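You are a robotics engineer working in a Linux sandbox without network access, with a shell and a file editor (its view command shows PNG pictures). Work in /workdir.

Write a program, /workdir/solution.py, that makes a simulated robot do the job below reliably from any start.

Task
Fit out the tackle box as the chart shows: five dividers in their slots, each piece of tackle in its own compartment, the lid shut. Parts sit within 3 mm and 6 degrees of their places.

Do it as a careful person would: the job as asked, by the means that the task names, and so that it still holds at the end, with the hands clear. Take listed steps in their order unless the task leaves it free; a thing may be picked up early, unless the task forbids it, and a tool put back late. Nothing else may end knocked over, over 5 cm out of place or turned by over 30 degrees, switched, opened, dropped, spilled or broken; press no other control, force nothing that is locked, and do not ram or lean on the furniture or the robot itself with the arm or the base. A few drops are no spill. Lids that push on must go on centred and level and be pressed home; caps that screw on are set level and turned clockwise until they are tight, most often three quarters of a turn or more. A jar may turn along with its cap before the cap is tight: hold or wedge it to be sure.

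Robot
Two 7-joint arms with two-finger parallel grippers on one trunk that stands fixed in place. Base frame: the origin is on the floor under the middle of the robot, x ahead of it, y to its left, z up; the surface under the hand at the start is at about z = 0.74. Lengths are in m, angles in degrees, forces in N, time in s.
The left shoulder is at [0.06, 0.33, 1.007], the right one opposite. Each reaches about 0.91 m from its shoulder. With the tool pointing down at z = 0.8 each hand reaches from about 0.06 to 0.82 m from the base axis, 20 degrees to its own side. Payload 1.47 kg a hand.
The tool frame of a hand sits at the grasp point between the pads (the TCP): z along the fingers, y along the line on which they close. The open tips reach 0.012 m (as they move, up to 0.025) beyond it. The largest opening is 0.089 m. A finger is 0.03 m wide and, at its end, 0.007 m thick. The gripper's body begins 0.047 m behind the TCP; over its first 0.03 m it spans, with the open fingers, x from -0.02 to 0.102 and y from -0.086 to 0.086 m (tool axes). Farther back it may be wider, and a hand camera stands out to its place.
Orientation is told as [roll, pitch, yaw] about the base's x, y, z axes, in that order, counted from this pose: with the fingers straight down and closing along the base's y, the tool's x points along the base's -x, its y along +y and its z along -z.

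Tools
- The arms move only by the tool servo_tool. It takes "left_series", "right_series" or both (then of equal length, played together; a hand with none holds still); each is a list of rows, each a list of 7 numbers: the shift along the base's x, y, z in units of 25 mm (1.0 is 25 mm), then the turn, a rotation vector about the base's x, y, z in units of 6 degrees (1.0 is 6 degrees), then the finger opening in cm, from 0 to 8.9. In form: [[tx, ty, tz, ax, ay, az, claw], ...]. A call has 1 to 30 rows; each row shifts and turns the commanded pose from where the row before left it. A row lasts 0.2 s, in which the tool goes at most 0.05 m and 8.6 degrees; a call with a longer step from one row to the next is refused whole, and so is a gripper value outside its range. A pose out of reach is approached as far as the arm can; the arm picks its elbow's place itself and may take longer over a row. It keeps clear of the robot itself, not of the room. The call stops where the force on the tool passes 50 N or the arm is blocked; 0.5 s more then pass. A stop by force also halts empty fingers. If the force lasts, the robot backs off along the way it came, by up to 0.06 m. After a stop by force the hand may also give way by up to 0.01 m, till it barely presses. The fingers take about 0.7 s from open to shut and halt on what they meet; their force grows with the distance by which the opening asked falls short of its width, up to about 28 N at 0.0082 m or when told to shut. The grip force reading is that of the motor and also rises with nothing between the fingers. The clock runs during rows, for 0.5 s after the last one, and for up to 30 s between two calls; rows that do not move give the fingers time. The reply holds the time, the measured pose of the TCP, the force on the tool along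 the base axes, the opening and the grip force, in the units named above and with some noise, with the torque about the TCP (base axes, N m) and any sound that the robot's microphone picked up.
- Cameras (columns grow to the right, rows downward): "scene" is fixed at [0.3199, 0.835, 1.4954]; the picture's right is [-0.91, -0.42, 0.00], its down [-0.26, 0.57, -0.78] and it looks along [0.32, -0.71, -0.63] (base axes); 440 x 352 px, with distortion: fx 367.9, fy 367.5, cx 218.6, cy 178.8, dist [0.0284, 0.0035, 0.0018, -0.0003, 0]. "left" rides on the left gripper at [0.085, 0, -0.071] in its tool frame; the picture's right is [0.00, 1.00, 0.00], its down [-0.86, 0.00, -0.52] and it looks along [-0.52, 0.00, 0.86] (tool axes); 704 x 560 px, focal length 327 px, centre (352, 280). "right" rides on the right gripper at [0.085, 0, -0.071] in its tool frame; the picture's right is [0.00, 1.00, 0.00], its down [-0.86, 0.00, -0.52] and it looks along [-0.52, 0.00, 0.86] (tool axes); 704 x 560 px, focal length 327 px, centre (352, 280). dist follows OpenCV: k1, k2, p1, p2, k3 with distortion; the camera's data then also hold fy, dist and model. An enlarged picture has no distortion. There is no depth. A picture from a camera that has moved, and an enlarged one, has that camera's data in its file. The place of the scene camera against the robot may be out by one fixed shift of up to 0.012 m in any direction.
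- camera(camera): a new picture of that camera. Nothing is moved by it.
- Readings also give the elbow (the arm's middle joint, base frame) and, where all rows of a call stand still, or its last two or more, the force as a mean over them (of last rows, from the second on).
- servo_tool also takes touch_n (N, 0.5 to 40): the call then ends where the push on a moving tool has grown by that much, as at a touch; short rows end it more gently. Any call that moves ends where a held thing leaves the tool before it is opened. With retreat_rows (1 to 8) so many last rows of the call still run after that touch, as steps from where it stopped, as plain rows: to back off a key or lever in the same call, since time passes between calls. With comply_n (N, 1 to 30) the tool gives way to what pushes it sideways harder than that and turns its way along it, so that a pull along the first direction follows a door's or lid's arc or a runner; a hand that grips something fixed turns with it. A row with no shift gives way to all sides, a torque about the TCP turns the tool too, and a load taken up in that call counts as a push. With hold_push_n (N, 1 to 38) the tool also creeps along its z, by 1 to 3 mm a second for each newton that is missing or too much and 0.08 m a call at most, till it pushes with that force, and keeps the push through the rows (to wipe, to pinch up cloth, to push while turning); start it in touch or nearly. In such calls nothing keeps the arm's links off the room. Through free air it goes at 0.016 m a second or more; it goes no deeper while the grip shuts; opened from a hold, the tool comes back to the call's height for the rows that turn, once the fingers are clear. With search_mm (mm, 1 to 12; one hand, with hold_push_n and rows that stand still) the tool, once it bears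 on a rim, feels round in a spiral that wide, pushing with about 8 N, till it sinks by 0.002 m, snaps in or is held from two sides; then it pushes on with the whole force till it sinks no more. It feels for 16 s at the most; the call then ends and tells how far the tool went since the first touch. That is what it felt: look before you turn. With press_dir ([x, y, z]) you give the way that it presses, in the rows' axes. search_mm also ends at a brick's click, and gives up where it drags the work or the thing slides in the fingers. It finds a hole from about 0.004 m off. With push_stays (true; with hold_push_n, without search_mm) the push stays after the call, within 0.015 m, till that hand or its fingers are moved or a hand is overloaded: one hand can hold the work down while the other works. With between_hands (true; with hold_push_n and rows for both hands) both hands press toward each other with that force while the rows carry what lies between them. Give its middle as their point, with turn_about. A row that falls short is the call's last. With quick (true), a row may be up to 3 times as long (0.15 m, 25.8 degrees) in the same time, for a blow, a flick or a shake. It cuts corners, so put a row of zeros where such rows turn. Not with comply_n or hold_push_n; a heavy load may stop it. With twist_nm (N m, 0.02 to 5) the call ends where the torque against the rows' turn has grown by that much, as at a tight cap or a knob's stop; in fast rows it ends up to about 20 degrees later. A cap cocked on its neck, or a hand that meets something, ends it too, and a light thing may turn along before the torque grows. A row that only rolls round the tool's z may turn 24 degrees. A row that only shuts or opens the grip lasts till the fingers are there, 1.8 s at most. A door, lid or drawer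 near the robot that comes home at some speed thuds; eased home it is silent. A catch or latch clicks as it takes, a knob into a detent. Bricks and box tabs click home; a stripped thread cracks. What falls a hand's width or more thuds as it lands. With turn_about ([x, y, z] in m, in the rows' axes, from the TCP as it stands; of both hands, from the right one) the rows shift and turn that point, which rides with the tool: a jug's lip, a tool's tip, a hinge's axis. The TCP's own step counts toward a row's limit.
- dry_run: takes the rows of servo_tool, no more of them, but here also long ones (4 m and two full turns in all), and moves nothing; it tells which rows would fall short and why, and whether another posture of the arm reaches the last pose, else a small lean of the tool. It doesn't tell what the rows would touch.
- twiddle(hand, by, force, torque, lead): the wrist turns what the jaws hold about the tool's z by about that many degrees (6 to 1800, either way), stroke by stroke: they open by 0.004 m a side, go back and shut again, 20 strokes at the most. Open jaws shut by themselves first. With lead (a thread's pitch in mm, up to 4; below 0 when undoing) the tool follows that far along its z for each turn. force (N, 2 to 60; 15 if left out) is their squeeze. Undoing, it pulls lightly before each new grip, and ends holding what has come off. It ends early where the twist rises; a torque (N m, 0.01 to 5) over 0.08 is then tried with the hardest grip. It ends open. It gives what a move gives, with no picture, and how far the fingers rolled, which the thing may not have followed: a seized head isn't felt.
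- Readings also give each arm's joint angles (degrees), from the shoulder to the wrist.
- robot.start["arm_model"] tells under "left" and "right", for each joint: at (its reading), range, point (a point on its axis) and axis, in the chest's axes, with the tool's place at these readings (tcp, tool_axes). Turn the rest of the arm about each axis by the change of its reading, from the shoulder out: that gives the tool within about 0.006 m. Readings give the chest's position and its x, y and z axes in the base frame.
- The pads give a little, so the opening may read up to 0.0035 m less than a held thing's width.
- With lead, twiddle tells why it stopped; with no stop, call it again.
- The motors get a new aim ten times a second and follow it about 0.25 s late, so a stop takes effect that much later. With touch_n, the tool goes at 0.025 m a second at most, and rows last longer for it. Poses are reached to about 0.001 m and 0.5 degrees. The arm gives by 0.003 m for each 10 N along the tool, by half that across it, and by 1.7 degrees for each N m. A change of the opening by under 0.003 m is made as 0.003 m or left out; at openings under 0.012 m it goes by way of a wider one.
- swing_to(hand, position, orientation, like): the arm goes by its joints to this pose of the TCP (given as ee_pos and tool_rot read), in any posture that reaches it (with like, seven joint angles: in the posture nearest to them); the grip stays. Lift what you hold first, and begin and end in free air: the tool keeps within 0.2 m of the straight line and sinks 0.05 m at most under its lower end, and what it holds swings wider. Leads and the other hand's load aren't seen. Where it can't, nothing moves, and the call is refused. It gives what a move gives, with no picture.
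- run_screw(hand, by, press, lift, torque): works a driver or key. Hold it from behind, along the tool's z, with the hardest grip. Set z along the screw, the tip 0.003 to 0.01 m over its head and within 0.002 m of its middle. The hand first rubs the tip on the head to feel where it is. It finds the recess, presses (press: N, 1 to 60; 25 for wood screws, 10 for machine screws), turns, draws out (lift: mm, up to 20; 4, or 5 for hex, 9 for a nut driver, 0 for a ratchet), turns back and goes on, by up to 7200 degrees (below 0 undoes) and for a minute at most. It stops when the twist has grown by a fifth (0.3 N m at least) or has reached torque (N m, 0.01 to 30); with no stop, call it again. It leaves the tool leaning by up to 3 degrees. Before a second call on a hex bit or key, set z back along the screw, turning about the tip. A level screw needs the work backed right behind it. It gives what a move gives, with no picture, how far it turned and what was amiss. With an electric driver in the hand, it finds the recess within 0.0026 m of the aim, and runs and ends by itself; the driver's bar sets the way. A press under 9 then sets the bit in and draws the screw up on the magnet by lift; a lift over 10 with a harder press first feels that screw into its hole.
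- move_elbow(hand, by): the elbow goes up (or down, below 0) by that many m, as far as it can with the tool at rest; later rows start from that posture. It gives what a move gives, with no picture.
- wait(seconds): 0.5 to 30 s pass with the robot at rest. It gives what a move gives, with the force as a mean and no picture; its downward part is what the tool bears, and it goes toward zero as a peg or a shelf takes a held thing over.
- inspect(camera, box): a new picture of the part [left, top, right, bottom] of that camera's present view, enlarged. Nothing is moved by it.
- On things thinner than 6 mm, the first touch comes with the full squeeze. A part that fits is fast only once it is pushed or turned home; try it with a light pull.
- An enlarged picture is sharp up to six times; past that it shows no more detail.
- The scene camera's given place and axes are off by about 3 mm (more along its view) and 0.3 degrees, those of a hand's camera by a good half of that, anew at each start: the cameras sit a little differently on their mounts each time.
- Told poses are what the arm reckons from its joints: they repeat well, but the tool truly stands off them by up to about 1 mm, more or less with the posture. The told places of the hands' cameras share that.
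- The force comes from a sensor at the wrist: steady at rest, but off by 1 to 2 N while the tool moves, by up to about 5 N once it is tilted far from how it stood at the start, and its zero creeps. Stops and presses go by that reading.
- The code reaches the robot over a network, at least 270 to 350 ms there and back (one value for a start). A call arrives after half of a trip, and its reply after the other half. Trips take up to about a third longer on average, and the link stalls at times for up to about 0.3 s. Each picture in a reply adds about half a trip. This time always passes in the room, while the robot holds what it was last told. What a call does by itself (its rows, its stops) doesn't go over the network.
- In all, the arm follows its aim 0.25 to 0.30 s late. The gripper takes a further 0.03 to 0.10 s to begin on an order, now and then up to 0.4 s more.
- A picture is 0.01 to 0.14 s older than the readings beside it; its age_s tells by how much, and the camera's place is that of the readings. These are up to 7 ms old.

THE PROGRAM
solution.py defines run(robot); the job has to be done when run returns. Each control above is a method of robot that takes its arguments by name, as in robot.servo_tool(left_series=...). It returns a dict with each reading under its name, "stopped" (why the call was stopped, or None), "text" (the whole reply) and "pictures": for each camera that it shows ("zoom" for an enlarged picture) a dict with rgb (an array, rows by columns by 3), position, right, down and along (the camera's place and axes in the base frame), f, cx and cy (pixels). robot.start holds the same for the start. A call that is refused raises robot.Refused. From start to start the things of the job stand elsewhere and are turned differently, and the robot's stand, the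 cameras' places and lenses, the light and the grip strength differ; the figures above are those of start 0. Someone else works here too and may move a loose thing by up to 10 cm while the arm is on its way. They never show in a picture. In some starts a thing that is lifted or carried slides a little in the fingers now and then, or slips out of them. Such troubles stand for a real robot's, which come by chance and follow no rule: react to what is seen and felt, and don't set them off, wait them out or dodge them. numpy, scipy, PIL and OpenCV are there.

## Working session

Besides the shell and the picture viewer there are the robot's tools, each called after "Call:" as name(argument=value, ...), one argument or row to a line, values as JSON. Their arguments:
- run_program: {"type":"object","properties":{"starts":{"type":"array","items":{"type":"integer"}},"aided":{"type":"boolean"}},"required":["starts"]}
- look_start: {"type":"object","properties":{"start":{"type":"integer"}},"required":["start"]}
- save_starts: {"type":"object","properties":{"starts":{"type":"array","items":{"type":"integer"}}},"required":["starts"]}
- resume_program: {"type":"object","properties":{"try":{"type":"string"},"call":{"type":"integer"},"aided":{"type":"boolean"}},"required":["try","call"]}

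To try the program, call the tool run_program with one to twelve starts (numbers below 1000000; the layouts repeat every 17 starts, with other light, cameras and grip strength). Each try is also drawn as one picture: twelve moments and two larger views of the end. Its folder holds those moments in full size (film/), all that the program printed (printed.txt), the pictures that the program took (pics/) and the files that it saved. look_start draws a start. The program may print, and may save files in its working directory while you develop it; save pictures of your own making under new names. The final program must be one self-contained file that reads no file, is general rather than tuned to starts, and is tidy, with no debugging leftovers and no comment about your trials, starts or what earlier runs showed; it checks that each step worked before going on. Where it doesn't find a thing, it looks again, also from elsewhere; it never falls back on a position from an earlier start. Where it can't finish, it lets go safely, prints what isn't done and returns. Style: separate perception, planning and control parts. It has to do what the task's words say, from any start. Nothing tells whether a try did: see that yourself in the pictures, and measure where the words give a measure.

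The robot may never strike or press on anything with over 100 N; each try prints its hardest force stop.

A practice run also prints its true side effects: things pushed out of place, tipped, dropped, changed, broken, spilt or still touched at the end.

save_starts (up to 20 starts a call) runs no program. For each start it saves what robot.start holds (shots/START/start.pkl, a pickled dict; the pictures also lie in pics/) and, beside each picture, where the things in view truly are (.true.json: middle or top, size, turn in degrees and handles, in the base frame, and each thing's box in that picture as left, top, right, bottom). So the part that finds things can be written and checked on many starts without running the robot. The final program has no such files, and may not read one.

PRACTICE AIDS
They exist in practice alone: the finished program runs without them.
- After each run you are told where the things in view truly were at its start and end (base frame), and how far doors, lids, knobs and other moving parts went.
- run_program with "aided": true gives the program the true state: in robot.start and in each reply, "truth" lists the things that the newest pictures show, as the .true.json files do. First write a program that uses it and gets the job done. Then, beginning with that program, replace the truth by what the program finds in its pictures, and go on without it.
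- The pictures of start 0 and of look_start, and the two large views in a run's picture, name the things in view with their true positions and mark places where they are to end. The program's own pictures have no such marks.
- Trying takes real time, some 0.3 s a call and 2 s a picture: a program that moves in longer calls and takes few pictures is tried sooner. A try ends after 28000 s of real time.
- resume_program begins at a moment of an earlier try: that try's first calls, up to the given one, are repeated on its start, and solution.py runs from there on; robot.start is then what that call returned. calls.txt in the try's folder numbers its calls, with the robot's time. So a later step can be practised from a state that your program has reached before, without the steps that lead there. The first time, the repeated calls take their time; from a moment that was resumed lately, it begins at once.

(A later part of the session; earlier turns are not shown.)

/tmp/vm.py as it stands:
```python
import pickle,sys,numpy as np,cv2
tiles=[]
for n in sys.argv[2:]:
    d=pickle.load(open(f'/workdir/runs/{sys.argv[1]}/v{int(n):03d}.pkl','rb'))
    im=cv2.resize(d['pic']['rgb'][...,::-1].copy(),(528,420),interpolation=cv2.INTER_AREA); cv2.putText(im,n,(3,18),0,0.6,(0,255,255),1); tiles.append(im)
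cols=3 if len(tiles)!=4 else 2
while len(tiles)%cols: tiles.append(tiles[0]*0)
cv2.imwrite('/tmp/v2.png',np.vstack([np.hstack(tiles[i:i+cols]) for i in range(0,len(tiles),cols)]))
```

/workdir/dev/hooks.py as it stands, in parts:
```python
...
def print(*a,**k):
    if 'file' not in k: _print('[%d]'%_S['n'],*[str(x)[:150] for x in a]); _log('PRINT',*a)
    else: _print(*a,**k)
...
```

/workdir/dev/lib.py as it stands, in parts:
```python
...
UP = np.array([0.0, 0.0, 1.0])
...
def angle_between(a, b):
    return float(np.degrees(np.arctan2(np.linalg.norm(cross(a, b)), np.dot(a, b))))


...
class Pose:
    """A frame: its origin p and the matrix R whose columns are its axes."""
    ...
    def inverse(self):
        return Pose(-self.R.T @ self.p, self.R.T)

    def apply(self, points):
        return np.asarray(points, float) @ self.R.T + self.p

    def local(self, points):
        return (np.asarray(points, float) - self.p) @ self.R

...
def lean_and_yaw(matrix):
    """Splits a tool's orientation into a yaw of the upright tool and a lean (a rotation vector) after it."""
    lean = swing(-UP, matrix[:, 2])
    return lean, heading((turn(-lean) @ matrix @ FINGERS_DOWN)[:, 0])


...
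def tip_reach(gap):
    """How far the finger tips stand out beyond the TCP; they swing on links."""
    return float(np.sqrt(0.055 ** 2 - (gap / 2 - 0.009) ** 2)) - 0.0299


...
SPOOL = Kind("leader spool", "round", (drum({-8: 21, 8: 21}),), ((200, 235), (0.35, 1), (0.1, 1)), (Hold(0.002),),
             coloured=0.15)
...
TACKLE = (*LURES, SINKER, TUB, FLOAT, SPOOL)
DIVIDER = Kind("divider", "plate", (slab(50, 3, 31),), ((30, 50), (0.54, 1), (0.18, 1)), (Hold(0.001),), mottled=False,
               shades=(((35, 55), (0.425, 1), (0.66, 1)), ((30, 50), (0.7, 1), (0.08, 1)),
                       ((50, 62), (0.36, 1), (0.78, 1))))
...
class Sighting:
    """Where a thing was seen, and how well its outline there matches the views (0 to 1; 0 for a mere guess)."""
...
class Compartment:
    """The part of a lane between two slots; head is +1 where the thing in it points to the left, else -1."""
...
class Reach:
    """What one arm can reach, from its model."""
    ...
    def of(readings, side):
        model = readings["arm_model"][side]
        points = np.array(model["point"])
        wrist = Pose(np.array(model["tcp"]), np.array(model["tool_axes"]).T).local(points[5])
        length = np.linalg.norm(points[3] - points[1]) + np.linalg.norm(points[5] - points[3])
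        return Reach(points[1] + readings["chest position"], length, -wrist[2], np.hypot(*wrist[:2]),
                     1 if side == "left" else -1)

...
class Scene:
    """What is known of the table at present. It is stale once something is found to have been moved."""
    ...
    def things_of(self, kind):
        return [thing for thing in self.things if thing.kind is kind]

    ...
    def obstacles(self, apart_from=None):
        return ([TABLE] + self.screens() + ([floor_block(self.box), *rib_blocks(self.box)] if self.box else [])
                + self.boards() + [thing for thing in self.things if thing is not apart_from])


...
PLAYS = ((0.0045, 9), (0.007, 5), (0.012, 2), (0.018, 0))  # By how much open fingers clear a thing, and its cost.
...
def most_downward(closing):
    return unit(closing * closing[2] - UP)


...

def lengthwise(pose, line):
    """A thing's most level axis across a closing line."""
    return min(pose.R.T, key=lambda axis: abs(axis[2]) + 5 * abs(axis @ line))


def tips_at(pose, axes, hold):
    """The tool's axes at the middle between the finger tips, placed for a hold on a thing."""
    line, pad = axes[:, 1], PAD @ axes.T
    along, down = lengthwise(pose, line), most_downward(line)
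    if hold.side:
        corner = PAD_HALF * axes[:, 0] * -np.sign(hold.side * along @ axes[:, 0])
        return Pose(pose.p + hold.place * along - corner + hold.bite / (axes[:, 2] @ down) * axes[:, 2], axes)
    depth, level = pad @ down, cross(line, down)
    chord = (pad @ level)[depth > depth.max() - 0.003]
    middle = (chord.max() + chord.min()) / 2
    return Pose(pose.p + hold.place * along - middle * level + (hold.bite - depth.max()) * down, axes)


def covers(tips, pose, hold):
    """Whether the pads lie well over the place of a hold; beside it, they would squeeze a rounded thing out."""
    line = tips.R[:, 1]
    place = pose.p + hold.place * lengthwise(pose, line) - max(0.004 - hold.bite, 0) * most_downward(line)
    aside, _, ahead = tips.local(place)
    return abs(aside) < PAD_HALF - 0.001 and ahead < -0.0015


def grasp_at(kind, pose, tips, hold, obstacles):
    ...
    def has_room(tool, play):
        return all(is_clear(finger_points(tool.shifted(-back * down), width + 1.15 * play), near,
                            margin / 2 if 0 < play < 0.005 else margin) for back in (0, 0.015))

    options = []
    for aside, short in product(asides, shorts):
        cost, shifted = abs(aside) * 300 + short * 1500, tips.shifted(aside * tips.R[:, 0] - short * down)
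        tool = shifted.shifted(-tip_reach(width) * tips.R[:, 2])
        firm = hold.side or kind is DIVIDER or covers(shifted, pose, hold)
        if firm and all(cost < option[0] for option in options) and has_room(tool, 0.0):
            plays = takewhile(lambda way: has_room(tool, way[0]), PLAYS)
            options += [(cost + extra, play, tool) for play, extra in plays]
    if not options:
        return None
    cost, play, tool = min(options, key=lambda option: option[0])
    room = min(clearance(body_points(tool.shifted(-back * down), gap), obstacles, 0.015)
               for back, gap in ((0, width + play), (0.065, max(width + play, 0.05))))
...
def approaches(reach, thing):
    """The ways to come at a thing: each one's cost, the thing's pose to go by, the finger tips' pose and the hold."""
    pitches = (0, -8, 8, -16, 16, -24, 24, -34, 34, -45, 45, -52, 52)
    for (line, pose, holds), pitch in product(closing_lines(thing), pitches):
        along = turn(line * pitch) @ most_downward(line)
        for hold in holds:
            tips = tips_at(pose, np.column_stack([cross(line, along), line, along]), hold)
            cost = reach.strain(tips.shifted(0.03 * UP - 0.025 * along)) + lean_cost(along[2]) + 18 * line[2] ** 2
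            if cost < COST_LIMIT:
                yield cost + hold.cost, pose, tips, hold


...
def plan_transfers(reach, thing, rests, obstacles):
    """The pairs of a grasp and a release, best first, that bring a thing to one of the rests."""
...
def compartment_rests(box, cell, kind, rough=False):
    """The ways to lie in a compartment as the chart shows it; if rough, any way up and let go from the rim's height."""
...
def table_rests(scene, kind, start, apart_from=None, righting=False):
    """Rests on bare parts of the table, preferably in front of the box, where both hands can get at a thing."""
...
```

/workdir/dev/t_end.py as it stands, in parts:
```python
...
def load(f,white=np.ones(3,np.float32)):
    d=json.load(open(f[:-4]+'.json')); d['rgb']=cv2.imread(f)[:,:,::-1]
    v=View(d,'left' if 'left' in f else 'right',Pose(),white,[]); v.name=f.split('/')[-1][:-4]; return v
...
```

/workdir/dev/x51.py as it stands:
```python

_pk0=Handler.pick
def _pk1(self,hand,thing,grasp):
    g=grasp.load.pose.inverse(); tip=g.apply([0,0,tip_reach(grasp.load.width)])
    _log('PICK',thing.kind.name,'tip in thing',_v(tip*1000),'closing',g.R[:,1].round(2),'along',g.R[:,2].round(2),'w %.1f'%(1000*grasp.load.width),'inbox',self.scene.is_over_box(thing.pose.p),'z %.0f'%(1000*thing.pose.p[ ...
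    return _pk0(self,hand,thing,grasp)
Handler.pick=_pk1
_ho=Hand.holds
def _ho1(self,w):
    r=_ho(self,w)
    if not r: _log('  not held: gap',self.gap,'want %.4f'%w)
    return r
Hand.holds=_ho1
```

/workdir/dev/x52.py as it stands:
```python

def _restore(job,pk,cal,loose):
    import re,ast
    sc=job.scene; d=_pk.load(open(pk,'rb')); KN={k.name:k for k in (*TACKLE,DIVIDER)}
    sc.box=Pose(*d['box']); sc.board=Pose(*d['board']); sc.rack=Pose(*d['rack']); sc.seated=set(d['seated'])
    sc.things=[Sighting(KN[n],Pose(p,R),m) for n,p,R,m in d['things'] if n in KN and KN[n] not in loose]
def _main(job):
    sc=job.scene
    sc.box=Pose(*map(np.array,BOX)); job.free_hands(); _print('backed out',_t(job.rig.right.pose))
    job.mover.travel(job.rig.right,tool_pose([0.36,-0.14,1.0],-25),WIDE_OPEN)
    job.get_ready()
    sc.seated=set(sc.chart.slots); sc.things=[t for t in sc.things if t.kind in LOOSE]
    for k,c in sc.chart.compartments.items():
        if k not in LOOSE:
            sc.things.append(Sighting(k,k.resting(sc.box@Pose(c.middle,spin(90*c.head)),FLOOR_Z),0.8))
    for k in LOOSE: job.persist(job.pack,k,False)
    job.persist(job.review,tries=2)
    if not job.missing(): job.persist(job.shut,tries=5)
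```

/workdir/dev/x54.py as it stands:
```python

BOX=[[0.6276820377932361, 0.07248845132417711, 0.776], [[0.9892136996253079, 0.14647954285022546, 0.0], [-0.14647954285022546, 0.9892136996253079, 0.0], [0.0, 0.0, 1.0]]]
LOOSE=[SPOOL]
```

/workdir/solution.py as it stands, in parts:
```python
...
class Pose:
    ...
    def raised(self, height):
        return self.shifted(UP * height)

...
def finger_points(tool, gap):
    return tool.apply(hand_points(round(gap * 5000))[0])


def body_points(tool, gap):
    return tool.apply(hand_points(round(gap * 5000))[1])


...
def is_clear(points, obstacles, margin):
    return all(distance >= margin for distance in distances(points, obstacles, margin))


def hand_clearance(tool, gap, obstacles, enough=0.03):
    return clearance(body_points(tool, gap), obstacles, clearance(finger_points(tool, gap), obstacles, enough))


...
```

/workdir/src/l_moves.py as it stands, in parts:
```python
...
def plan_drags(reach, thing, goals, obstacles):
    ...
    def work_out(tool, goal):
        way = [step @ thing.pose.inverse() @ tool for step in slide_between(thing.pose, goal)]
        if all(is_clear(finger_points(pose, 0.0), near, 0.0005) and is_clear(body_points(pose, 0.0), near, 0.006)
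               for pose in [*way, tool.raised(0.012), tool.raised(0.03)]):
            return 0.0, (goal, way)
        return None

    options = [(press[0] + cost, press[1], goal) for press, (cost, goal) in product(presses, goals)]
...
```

```bash
cd /workdir && ls runs | tail -3 && tail -c 300 solution.py && awk -F'[][ ]' '$2>=40 && $2<=125' runs/076_start491/log.txt | cut -c1-200
```

```text
075_start495
075_start500
076_start491
sist(job.pack,k,False)
    job.persist(job.review,tries=2)
    if not job.missing(): job.persist(job.shut,tries=5)

BOX=[[0.6279691124403978, -0.04069992546111968, 0.776], [[0.9361392424505199, 0.3516295191592517, 0.0], [-0.3516295191592517, 0.9361392424505199, 0.0], [0.0, 0.0, 1.0]]]
LOOSE=[FLOAT]
[45 1262s] survey right False min 0.83 pen 0.92 cra 0.83 pop 0.90 sin 0.81 flo 0.66 lea 0.91 board 615,-336,746 rack 616,211,746
[52 1291s] inspect True float m0.84 err -1,-0,-0 yaw -0 tilt 7/161  [49, 52]
[52 1291s] choose float 1s None
[52 1291s] choose float 1s None
[52 1291s] choose float 1s None
[52 1291s] choose float 1s None
[52 1291s] drag float False 12 750,-253,838 y90 l30 1s
[52 1291s] drag float False 12 360,460,1000 y40 l0 0s
[58 1315s] PRINT box moved -43,16,1
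[61 1320s] PRINT Setback: the box had to be drawn nearer.
[68 1335s] inspect True float m0.84 err -0,-1,-0 yaw -0 tilt 7/161  [64, 68]
[68 1335s] choose float 1s None
[68 1335s] choose float 1s None
[68 1335s] choose float 1s None
[68 1335s] choose float 1s None
[69 1335s] PRINT Setback: the right hand didn't arrive: it has no free way.
[69 1335s] choose float 1s None
[69 1335s] choose float 1s None
[69 1335s] choose float 1s None
[69 1335s] choose float 1s None
[70 1335s] PRINT Setback: the right hand didn't arrive: it has no free way.
[70 1335s] choose float 1s None
[70 1335s] choose float 1s None
[70 1335s] choose float 1s None
[70 1335s] choose float 1s None
[70 1335s] drag float False 12 750,-230,852 y-90 l15 1s
[70 1335s] drag float False 12 360,460,1000 y40 l0 0s
[77 1374s] PRINT box moved -42,14,0
[80 1378s] PRINT Setback: the box had to be drawn nearer.
[86 1390s] inspect True float m0.82 err 0,-0,-0 yaw -0 tilt 7/161  [83, 86]
[90 1402s] choose float 3s right 754,-200,770 y-164 l10 open 35/17.3 -> 490,29,774 y74 l3 drop 0 shift 0
[90 1402s] PICK float tip in thing -2,-0,-2 closing [ 0.    0.98 -0.17] along [ 0.12 -0.17 -0.98] w 17.3 inbox False z 748
[92 1407s] confirm True m0.84 err 0,-0,-0 yaw -0 tilt 7/161
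[97 1417s] picked gap 0.0176
[101 1424s] in_hand True err 1,-1,-0 yaw 0 tilt 10/167 moved 0.0mm 0.0deg gap 0.0176
[102 1429s] let go 491,30,775 y74 l3 drop 1 F [-0.1, 0.4, 0.1]
[103 1430s]    grip 0.0176 ask 0.0198 -> 0.0191
[104 1432s]    lifted F [-0.1, 0.4, 0.0]
[112 1440s] inspect True float m0.79 err 0,0,-1 yaw -0 tilt 7/161 OFF -0,2 y0 [107, 111]
[118 1448s] slot (0, 1) True err -0,-1,-0 yaw -0 tilt 0/0
[118 1448s] slot (0, 4) True err -0,-0,-0 yaw -0 tilt 0/0
[118 1448s] slot (1, 2) True err 0,0,-0 yaw -0 tilt 0/0
[118 1448s] slot (1, 5) True err 0,1,-0 yaw -0 tilt 0/0
[118 1448s] slot (2, 3) True err -0,0,-0 yaw -0 tilt 0/0
[123 1459s] lid 124.5 [125.0]
```

View /workdir/runs/076_start491/film.png

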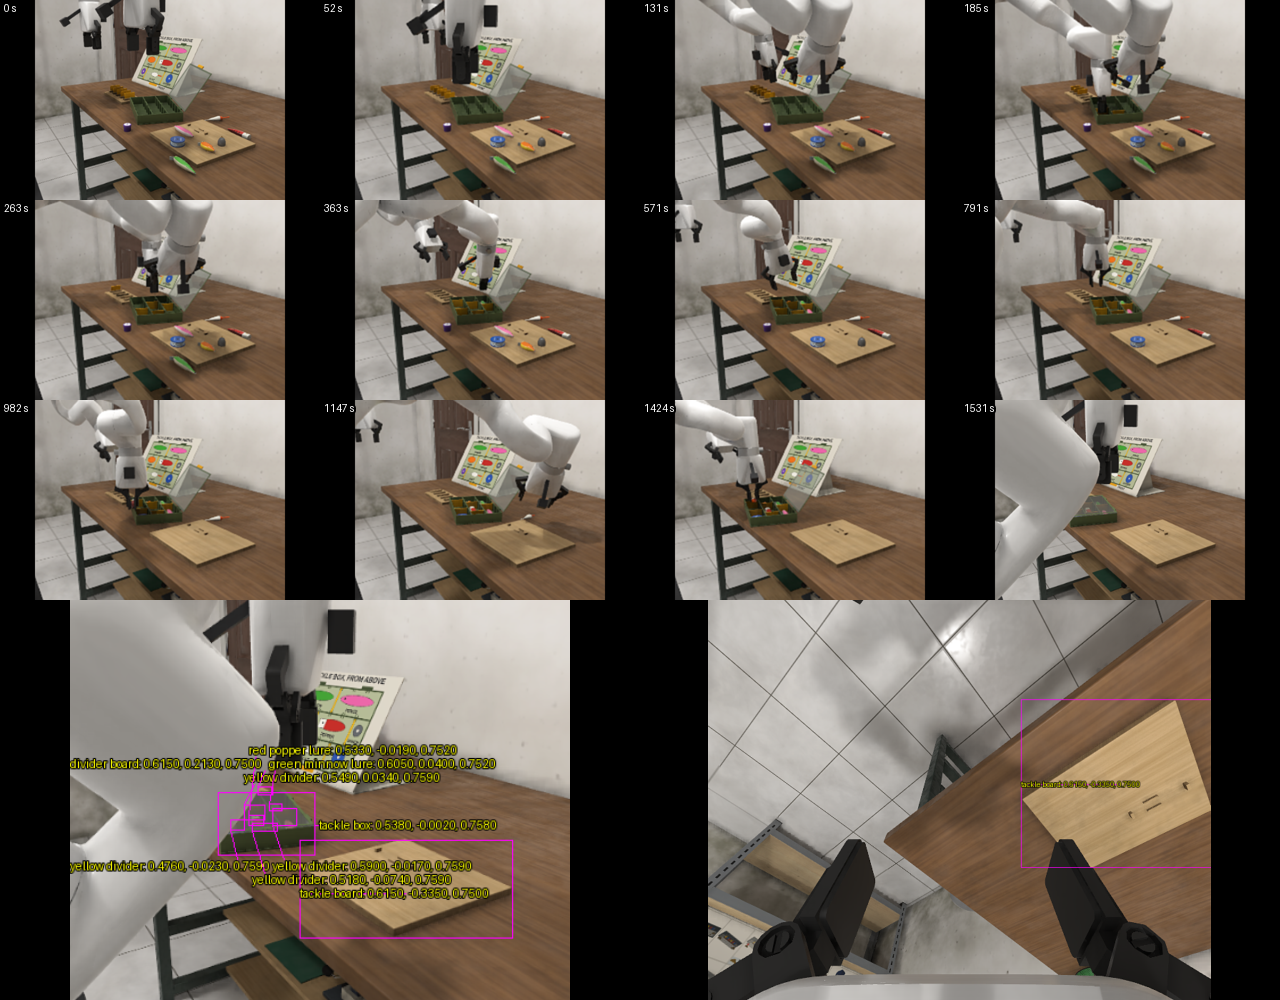

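```bash
cd /workdir && python3 - <<'E'
p='src/l_moves.py'; s=open(p).read()
old='''        if all(is_clear(finger_points(pose, 0.0), near, 0.0005) and is_clear(body_points(pose, 0.0), near, 0.006)
               for pose in [*way, tool.raised(0.012), tool.raised(0.03)]):
            return 0.0, (goal, way)
        return None
'''
new='''        fits = all(is_clear(finger_points(pose, 0.0), near, 0.0005) and is_clear(body_points(pose, 0.0), near, 0.006)
                   for pose in [*way, tool.raised(0.012), tool.raised(0.03)])
        return (0.0, (goal, way)) if fits and hand_clearance(tool.raised(0.06), 0.05, near) > 0.004 else None
'''
assert old in s; open(p,'w').write(s.replace(old,new))
E
awk 'length>120' src/*.py; dev/build.sh dev/hooks.py dev/x51.py dev/x52.py dev/x54.py; python3 -c "import ast;ast.parse(open('solution.py').read())"
```

```text
(no output)
```

Call:
resume_program(
  try="075_start489",
  call=561,
  aided=true,
)

```text
start 489: the program ran to its end; ended at 1467 s after 171 calls; force stops 0; side effects: none; picture: runs/077_start489/film.png
truly, at the start (base frame, m): tackle box middle [0.635, 0.07, 0.758], turned -99.0 degrees; yellow divider middle [0.624, 0.396, 0.767], turned -89.0 degrees; yellow divider middle [0.624, 0.356, 0.767], turned -89.0 degrees; yellow divider middle [0.625, 0.316, 0.767], turned -89.0 degrees; yellow divider middle [0.625, 0.276, 0.767], turned -89.0 degrees; yellow divider middle [0.625, 0.236, 0.767], turned -89.0 degrees; green minnow lure middle [0.473, -0.232, 0.748], turned -120.0 degrees; pink pencil lure middle [0.588, -0.162, 0.76], turned -89.0 degrees; orange crank lure middle [0.579, -0.281, 0.76], turned -89.0 degrees; red popper lure middle [0.456, -0.044, 0.748],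 turned 119.0 degrees; bell sinker middle [0.632, -0.281, 0.763], turned -89.0 degrees; purple bead tub middle [0.702, -0.224, 0.763], turned -108.0 degrees; white float middle [0.709, -0.352, 0.748], turned -145.0 degrees; blue leader spool middle [0.518, -0.333, 0.758], turned 172.0 degrees; tackle board middle [0.614, -0.212, 0.75], turned -89.0 degrees; tackle box lid middle [0.768, 0.05, 0.847], turned to 125.0 degrees (shut 0.0, open 125.0)
truly, at the end (base frame, m): tackle box middle [0.626, 0.07, 0.758], turned -98.0 degrees; yellow divider middle [0.584, 0.153, 0.759], turned -98.0 degrees; yellow divider middle [0.632, 0.108, 0.759], turned -98.0 degrees; yellow divider middle [0.68, 0.062, 0.759], turned 82.0 degrees; yellow divider middle [0.568, 0.041, 0.759], turned -98.0 degrees; yellow divider middle [0.616, -0.004, 0.759], turned -98.0 degrees; green minnow lure middle [0.688, 0.119, 0.752], turned -98.0 degrees; pink pencil lure middle [0.671, 0.006, 0.752], turned -98.0 degrees; orange crank lure middle [0.638, 0.145, 0.752], turned -99.0 degrees; red popper lure middle [0.623, 0.053, 0.752], turned -97.0 degrees; bell sinker middle [0.614, -0.024, 0.755], turned 128.0 degrees; purple bead tub middle [0.586, 0.173, 0.755], turned 139.0 degrees; white float middle [0.575, 0.097, 0.752], turned -97.0 degrees; blue leader spool middle [0.562, 0.003, 0.752], turned 95.0 degrees; divider board middle [0.625, 0.317, 0.75], turned -89.0 degrees; tackle board middle [0.614, -0.212, 0.75], turned -89.0 degrees
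truly, parts that move: tackle box lid turns from 0 (shut) to 125 (open) degrees: 125 at the start, -0 to 125 on the way, -0 at the end
backed out 550,6,842 y-9 l15
[63] drag leader spool True 10 553,-18,865 y-0 l1 7s
[83] set down leader spool 490,90,760
[105] set down leader spool 490,90,748
END min 1,-0,1 y0 t0 | pen -1,0,1 y0 t0 | cra 1,-0,1 y-1 t0 | pop -1,2,1 y1 t0 | sin 1,0,0 t0 | bea 0,2,1 t0 | flo -0,1,0 y1 t19 | lea -0,1,1 t180 lid []
[171] The tackle box is fitted out and shut.
calls 171 t 1467.0 real 445
```

```bash
cd /workdir; awk -F'[][ ]' '$2>=44 && $2<=145' runs/077_start489/log.txt | cut -c1-200
```

```text
[45 1160s] survey right False min 0.72 pen 0.87 cra 0.88 pop 0.90 sin 0.78 flo 0.77 lea 0.86 board 613,-211,746 rack 625,318,746
[54 1188s] inspect True leader spool m0.87 err -1,1,-1 yaw 0 tilt 46/49 OFF -4,0 y-24 [48, 53]
[54 1188s] choose leader spool 0s None
[54 1188s] choose leader spool 0s None
[54 1188s] choose leader spool 0s None
[54 1188s] choose leader spool 0s None
[61 1209s]   reply ["stopped in row 8 (right hand): the force on the tool changed by as much as was asked; the commanded pose now lies on the row's l
[63 1214s] PRINT drag leader spool True 10 553,-18,865 y-0 l1 7s
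[71 1222s] inspect True leader spool m0.89 err -1,-0,-1 yaw 0 tilt 47/51 OFF -5,-9 y-29 [66, 70]
[71 1222s] choose leader spool 2s None
[71 1222s] choose leader spool 2s None
[72 1222s] choose leader spool 3s right 548,10,795 y-28 l47 open 45/40.5 -> 503,88,792 y-8 l0 drop 0 shift 0
[72 1222s] PICK leader spool tip in thing -7,-0,13 closing [0. 1. 0.] along [ 1. -0. -0.] w 40.5 inbox True z 764
[74 1235s] confirm True m0.88 err 3,-3,-1 yaw 0 tilt 47/51
[79 1246s] picked gap 0.0403
[81 1252s] let go 502,88,791 y-8 l0 drop 0 F [0.2, 0.1, 0.0]
[82 1253s]    grip 0.0403 ask 0.0523 -> 0.0522
[83 1255s]    lifted F [0.4, 0.1, -0.1]
[83 1255s] PRINT set down leader spool 490,90,760
[90 1268s] inspect True leader spool m0.88 err -2,-0,0 yaw 0 tilt 89/90  [86, 90]
[90 1268s] choose leader spool 5s None
[93 1290s] unwound right -22,-29,-2,139,-1,70,-163
[94 1290s] choose leader spool 6s right 467,91,782 y171 l52 open 60/42.0 -> 469,93,769 y-8 l37 drop 3 shift 0
[94 1290s] PICK leader spool tip in thing -6,-0,-1 closing [-0.  1. -0.] along [ 0.6  0.  -0.8] w 42.0 inbox False z 761
[96 1298s] confirm True m0.86 err -0,-0,0 yaw 0 tilt 89/90
[101 1308s] picked gap 0.0414
[103 1317s] let go 470,93,770 y-8 l37 drop 5 F [0.2, 0.3, 0.5]
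[104 1318s]    grip 0.0414 ask 0.0534 -> 0.0536
[105 1320s]    lifted F [0.2, 0.1, 0.6]
[105 1320s] PRINT set down leader spool 490,90,748
[111 1328s] inspect True leader spool m0.89 err -1,-0,0 yaw 0 tilt 0/180  [108, 111]
[115 1340s] choose leader spool 3s right 486,92,770 y-60 l0 open 60/42.0 -> 561,4,774 y-8 l0 drop 0 shift 0
[115 1340s] PICK leader spool tip in thing -0,0,-2 closing [-0.  1.  0.] along [-0. -0. -1.] w 42.0 inbox False z 748
[117 1342s] confirm True m0.90 err -1,-0,0 yaw 0 tilt 0/180
[122 1353s] picked gap 0.0414
[126 1356s] in_hand True err -1,1,0 yaw 0 tilt 0/180 moved 0.0mm 0.0deg gap 0.0414
[127 1361s] let go 561,4,774 y-8 l0 drop 0 F [0.1, -0.3, 2.6]
[128 1362s]    grip 0.0414 ask 0.0436 -> 0.0437
[129 1364s]    lifted F [0.5, 0.5, 0.0]
[137 1372s] inspect True leader spool m0.88 err -1,0,-0 yaw 0 tilt 0/180 OFF 0,-0 y-82 [132, 136]
[144 1386s] slot (0, 1) True err -0,1,-0 yaw -0 tilt 0/0
[144 1386s] slot (0, 4) True err -0,2,-0 yaw -0 tilt 0/0
[144 1386s] slot (1, 2) True err -0,1,-0 yaw -0 tilt 0/0
[144 1386s] slot (1, 5) True err -0,1,-0 yaw -0 tilt 0/0
[144 1386s] slot (2, 3) True err -0,1,-0 yaw -0 tilt 0/0
```

```bash
cd /workdir && python3 - <<'E'
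p='src/k_scene.py'; s=open(p).read()
for old,new in (('''def lengthwise(pose, line):
    """A thing's most level axis across a closing line."""
    return min(pose.R.T, key=lambda axis: abs(axis[2]) + 5 * abs(axis @ line))
''','''def lengthwise(kind, pose, line):
    """The axis along which the places of a thing's holds count: a round thing's own, else the most level one."""
    axes = pose.R.T[2:] if kind.form == "round" else pose.R.T
    return min(axes, key=lambda axis: abs(axis[2]) + 5 * abs(axis @ line))
'''),
("def tips_at(pose, axes, hold):","def tips_at(kind, pose, axes, hold):"),
("along, down = lengthwise(pose, line), most_downward(line)","along, down = lengthwise(kind, pose, line), most_downward(line)"),
("def covers(tips, pose, hold):","def covers(kind, pose, tips, hold):"),
("hold.place * lengthwise(pose, line) -","hold.place * lengthwise(kind, pose, line) -"),
("covers(shifted, pose, hold)","covers(kind, pose, shifted, hold)"),
("tips = tips_at(pose, np.column_stack","tips = tips_at(thing.kind, pose, np.column_stack")):
    assert old in s,old; s=s.replace(old,new)
open(p,'w').write(s)
E
awk 'length>120' src/*.py; dev/build.sh lib; cat > /tmp/sp.py <<'E'
import pickle,sys,numpy as np
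sys.path.insert(0,'/workdir/dev')
import lib
from lib import *
st=pickle.load(open('/workdir/shots/0/start.pkl','rb')); reach=Reach.of(st,'right')
KN={k.name:k for k in (*TACKLE,DIVIDER)}
def _t(p): return '%s y%.0f l%.0f'%((p.p*1000).round(),lean_and_yaw(p.R)[1],angle_between(p.R[:,2],-UP))
for run,n in (('075_start489',575),('077_start489',74)):
    d=pickle.load(open(f'/workdir/runs/{run}/v{n:03d}.pkl','rb'))
    sc=Scene(box=Pose(*d['box']),board=Pose(*d['board']),rack=Pose(*d['rack']),seated=d['seated'])
    sc.things=[Sighting(KN[n],Pose(p,Rm),mt) for n,p,Rm,mt in d['things'] if n in KN]
    sc.bare={'r':np.full((400,700),0.06)}
    th=sc.things_of(SPOOL)[0]
    for plays in (PLAYS,((0.003,16),*PLAYS)):
        lib.PLAYS=plays
        print(run,len(plays),(sc.box.local(th.pose.p)-Compartment(0,4,6).middle).round(4))
        for name,rests in (('box',compartment_rests(sc.box,Compartment(0,4,6),SPOOL)),('right',table_rests(sc,SPOOL,th.pose,th,True)),('any',table_rests(sc,SPOOL,th.pose,th,False))):
            for c,(g,r) in islice(plan_transfers(reach,th,rests,sc.obstacles(th)),1):
                i=g.load.pose.inverse(); print('  ',name,round(c),_t(g.tool),(1000*i.apply([0,0,tip_reach(g.load.width)])).round(),i.R[:,2].round(2),round(1000*g.load.width,1),round(1000*g.opening,1),'->',_t(r.tool),'tilt',round(angle_between(r.rest.pose.R[:,2],UP)))
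E
python3 /tmp/sp.py; python3 /tmp/vm.py 077_start489 53 70 90 111 136 137
```

```text
075_start489 4 [-0.0034  0.0004 -0.0122]
075_start489 5 [-0.0034  0.0004 -0.0122]
077_start489 4 [-0.005  -0.009  -0.0117]
077_start489 5 [-0.005  -0.009  -0.0117]
```

View /tmp/v2.png

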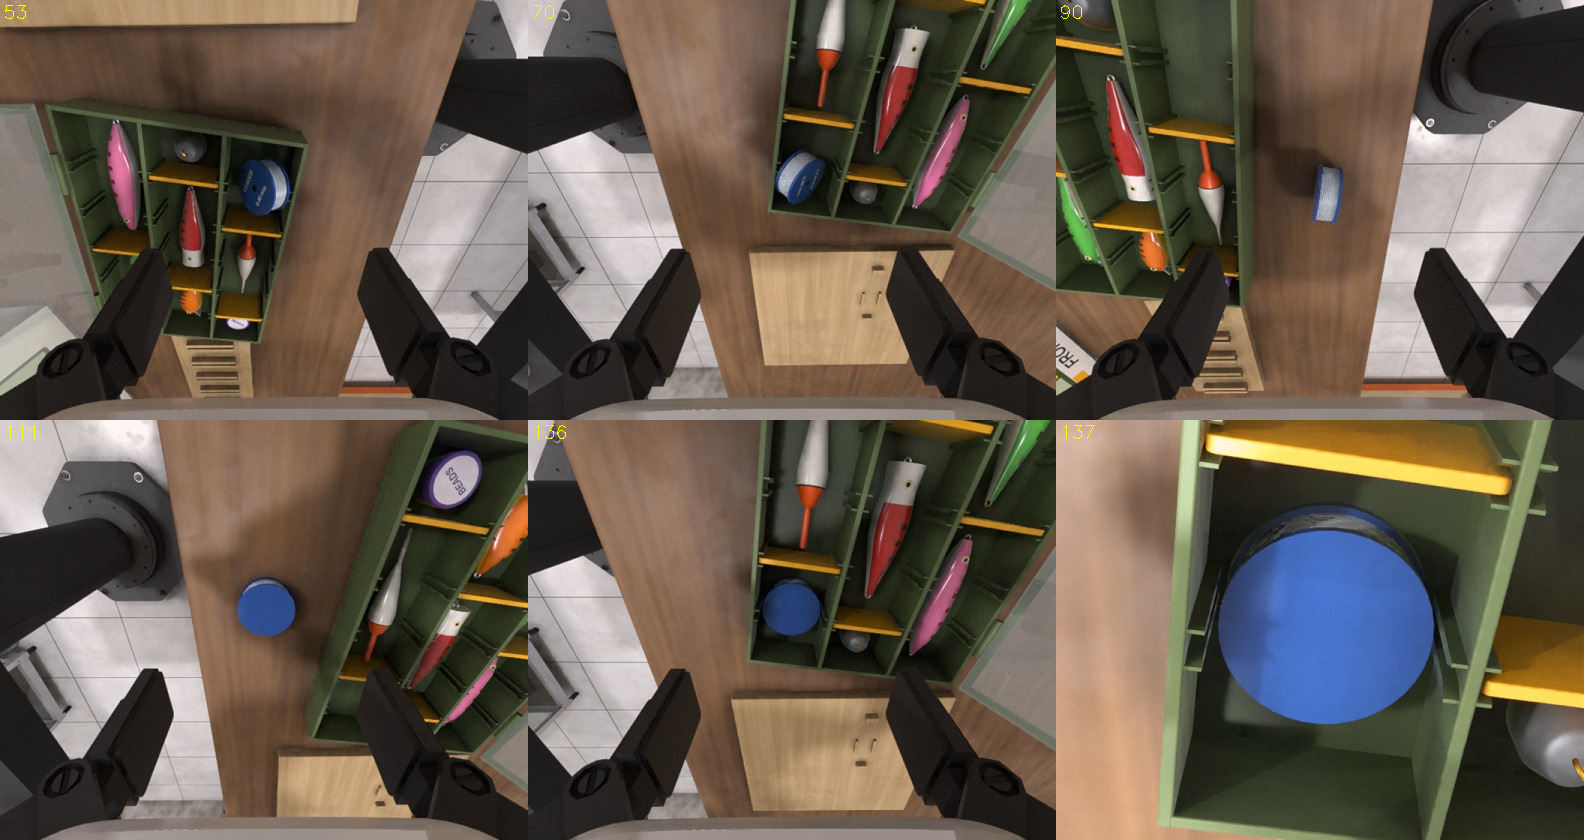

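```bash
cd /workdir && ls start0 start0/pics; python3 - <<'E'
import pickle,cv2,numpy as np,glob
d=pickle.load(open('/workdir/runs/075_start488/v015.pkl','rb')) if False else None
fs=sorted(glob.glob('/workdir/runs/075_start488/v01[2-6].pkl')); print(fs)
d=pickle.load(open(fs[-1] if len(fs)<2 else fs[-2],'rb'))
for f in fs:
    d=pickle.load(open(f,'rb')); print(f,d['side'],d['tool'][0].round(2))
E
python3 -c "
import json,glob
for f in glob.glob('/workdir/shots/0/pics/*scene*.true.json')+glob.glob('/workdir/shots/0/*scene*.true.json'):
    for t in json.load(open(f)) if isinstance(json.load(open(f)),list) else json.load(open(f)).get('things',[]): print(t)
" | cut -c1-330 | grep -v divider | head -14
```

```text
start0:
pics

start0/pics:
000_left.json
000_left.png
000_right.json
000_right.png
000_scene.json
000_scene.png
['/workdir/runs/075_start488/v012.pkl', '/workdir/runs/075_start488/v014.pkl', '/workdir/runs/075_start488/v016.pkl']
/workdir/runs/075_start488/v012.pkl left [0.53 0.06 0.95]
/workdir/runs/075_start488/v014.pkl left [0.47 0.31 1.02]
/workdir/runs/075_start488/v016.pkl left [0.36 0.14 1.  ]
{'name': 'tackle box', 'centre': [0.63, 0.005, 0.758], 'size': [0.232, 0.165, 0.036], 'yaw': -94.0, 'tilt': 0, 'foot_top_z': [0.74, 0.776], 'box': [196, 151, 277, 218]}
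{'name': 'green minnow lure', 'centre': [0.466, -0.227, 0.749], 'size': [0.09, 0.021, 0.016], 'yaw': -89.0, 'tilt': 134, 'foot_top_z': [0.735, 0.764], 'box': [303, 150, 312, 165]}
{'name': 'pink pencil lure', 'centre': [0.59, -0.235, 0.76], 'size': [0.092, 0.021, 0.016], 'yaw': -90.0, 'tilt': 0, 'foot_top_z': [0.752, 0.768], 'box': [269, 138, 279, 153]}
{'name': 'orange crank lure', 'centre': [0.58, -0.354, 0.76], 'size': [0.054, 0.025, 0.016], 'yaw': -90.0, 'tilt': 0, 'foot_top_z': [0.752, 0.768], 'box': [283, 126, 288, 134]}
{'name': 'red popper lure', 'centre': [0.588, -0.42, 0.748], 'size': [0.08, 0.023, 0.016], 'yaw': -178.0, 'tilt': 0, 'foot_top_z': [0.74, 0.756], 'box': [278, 119, 289, 126]}
{'name': 'bell sinker', 'centre': [0.633, -0.355, 0.763], 'size': [0.023, 0.023, 0.023], 'yaw': -90.0, 'tilt': 0, 'foot_top_z': [0.752, 0.775], 'box': [270, 122, 276, 130]}
{'name': 'purple bead tub', 'centre': [0.515, -0.374, 0.763], 'size': [0.026, 0.026, 0.022], 'yaw': 89.0, 'tilt': 0, 'foot_top_z': [0.752, 0.774], 'box': [302, 129, 308, 135]}
{'name': 'white float', 'centre': [0.76, -0.193, 0.748], 'size': [0.1, 0.017, 0.018], 'yaw': 115.0, 'tilt': 19, 'foot_top_z': [0.73, 0.765], 'box': [223, 137, 228, 150]}
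{'name': 'blue leader spool', 'centre': [0.687, -0.174, 0.76], 'size': [0.042, 0.042, 0.016], 'yaw': 151.0, 'tilt': 0, 'foot_top_z': [0.752, 0.768], 'box': [237, 142, 249, 153]}
{'name': 'tackle board', 'centre': [0.615, -0.285, 0.75], 'size': [0.23, 0.22, 0.019], 'yaw': -90.0, 'tilt': 0, 'foot_top_z': [0.74, 0.759], 'box': [232, 119, 309, 166]}
```

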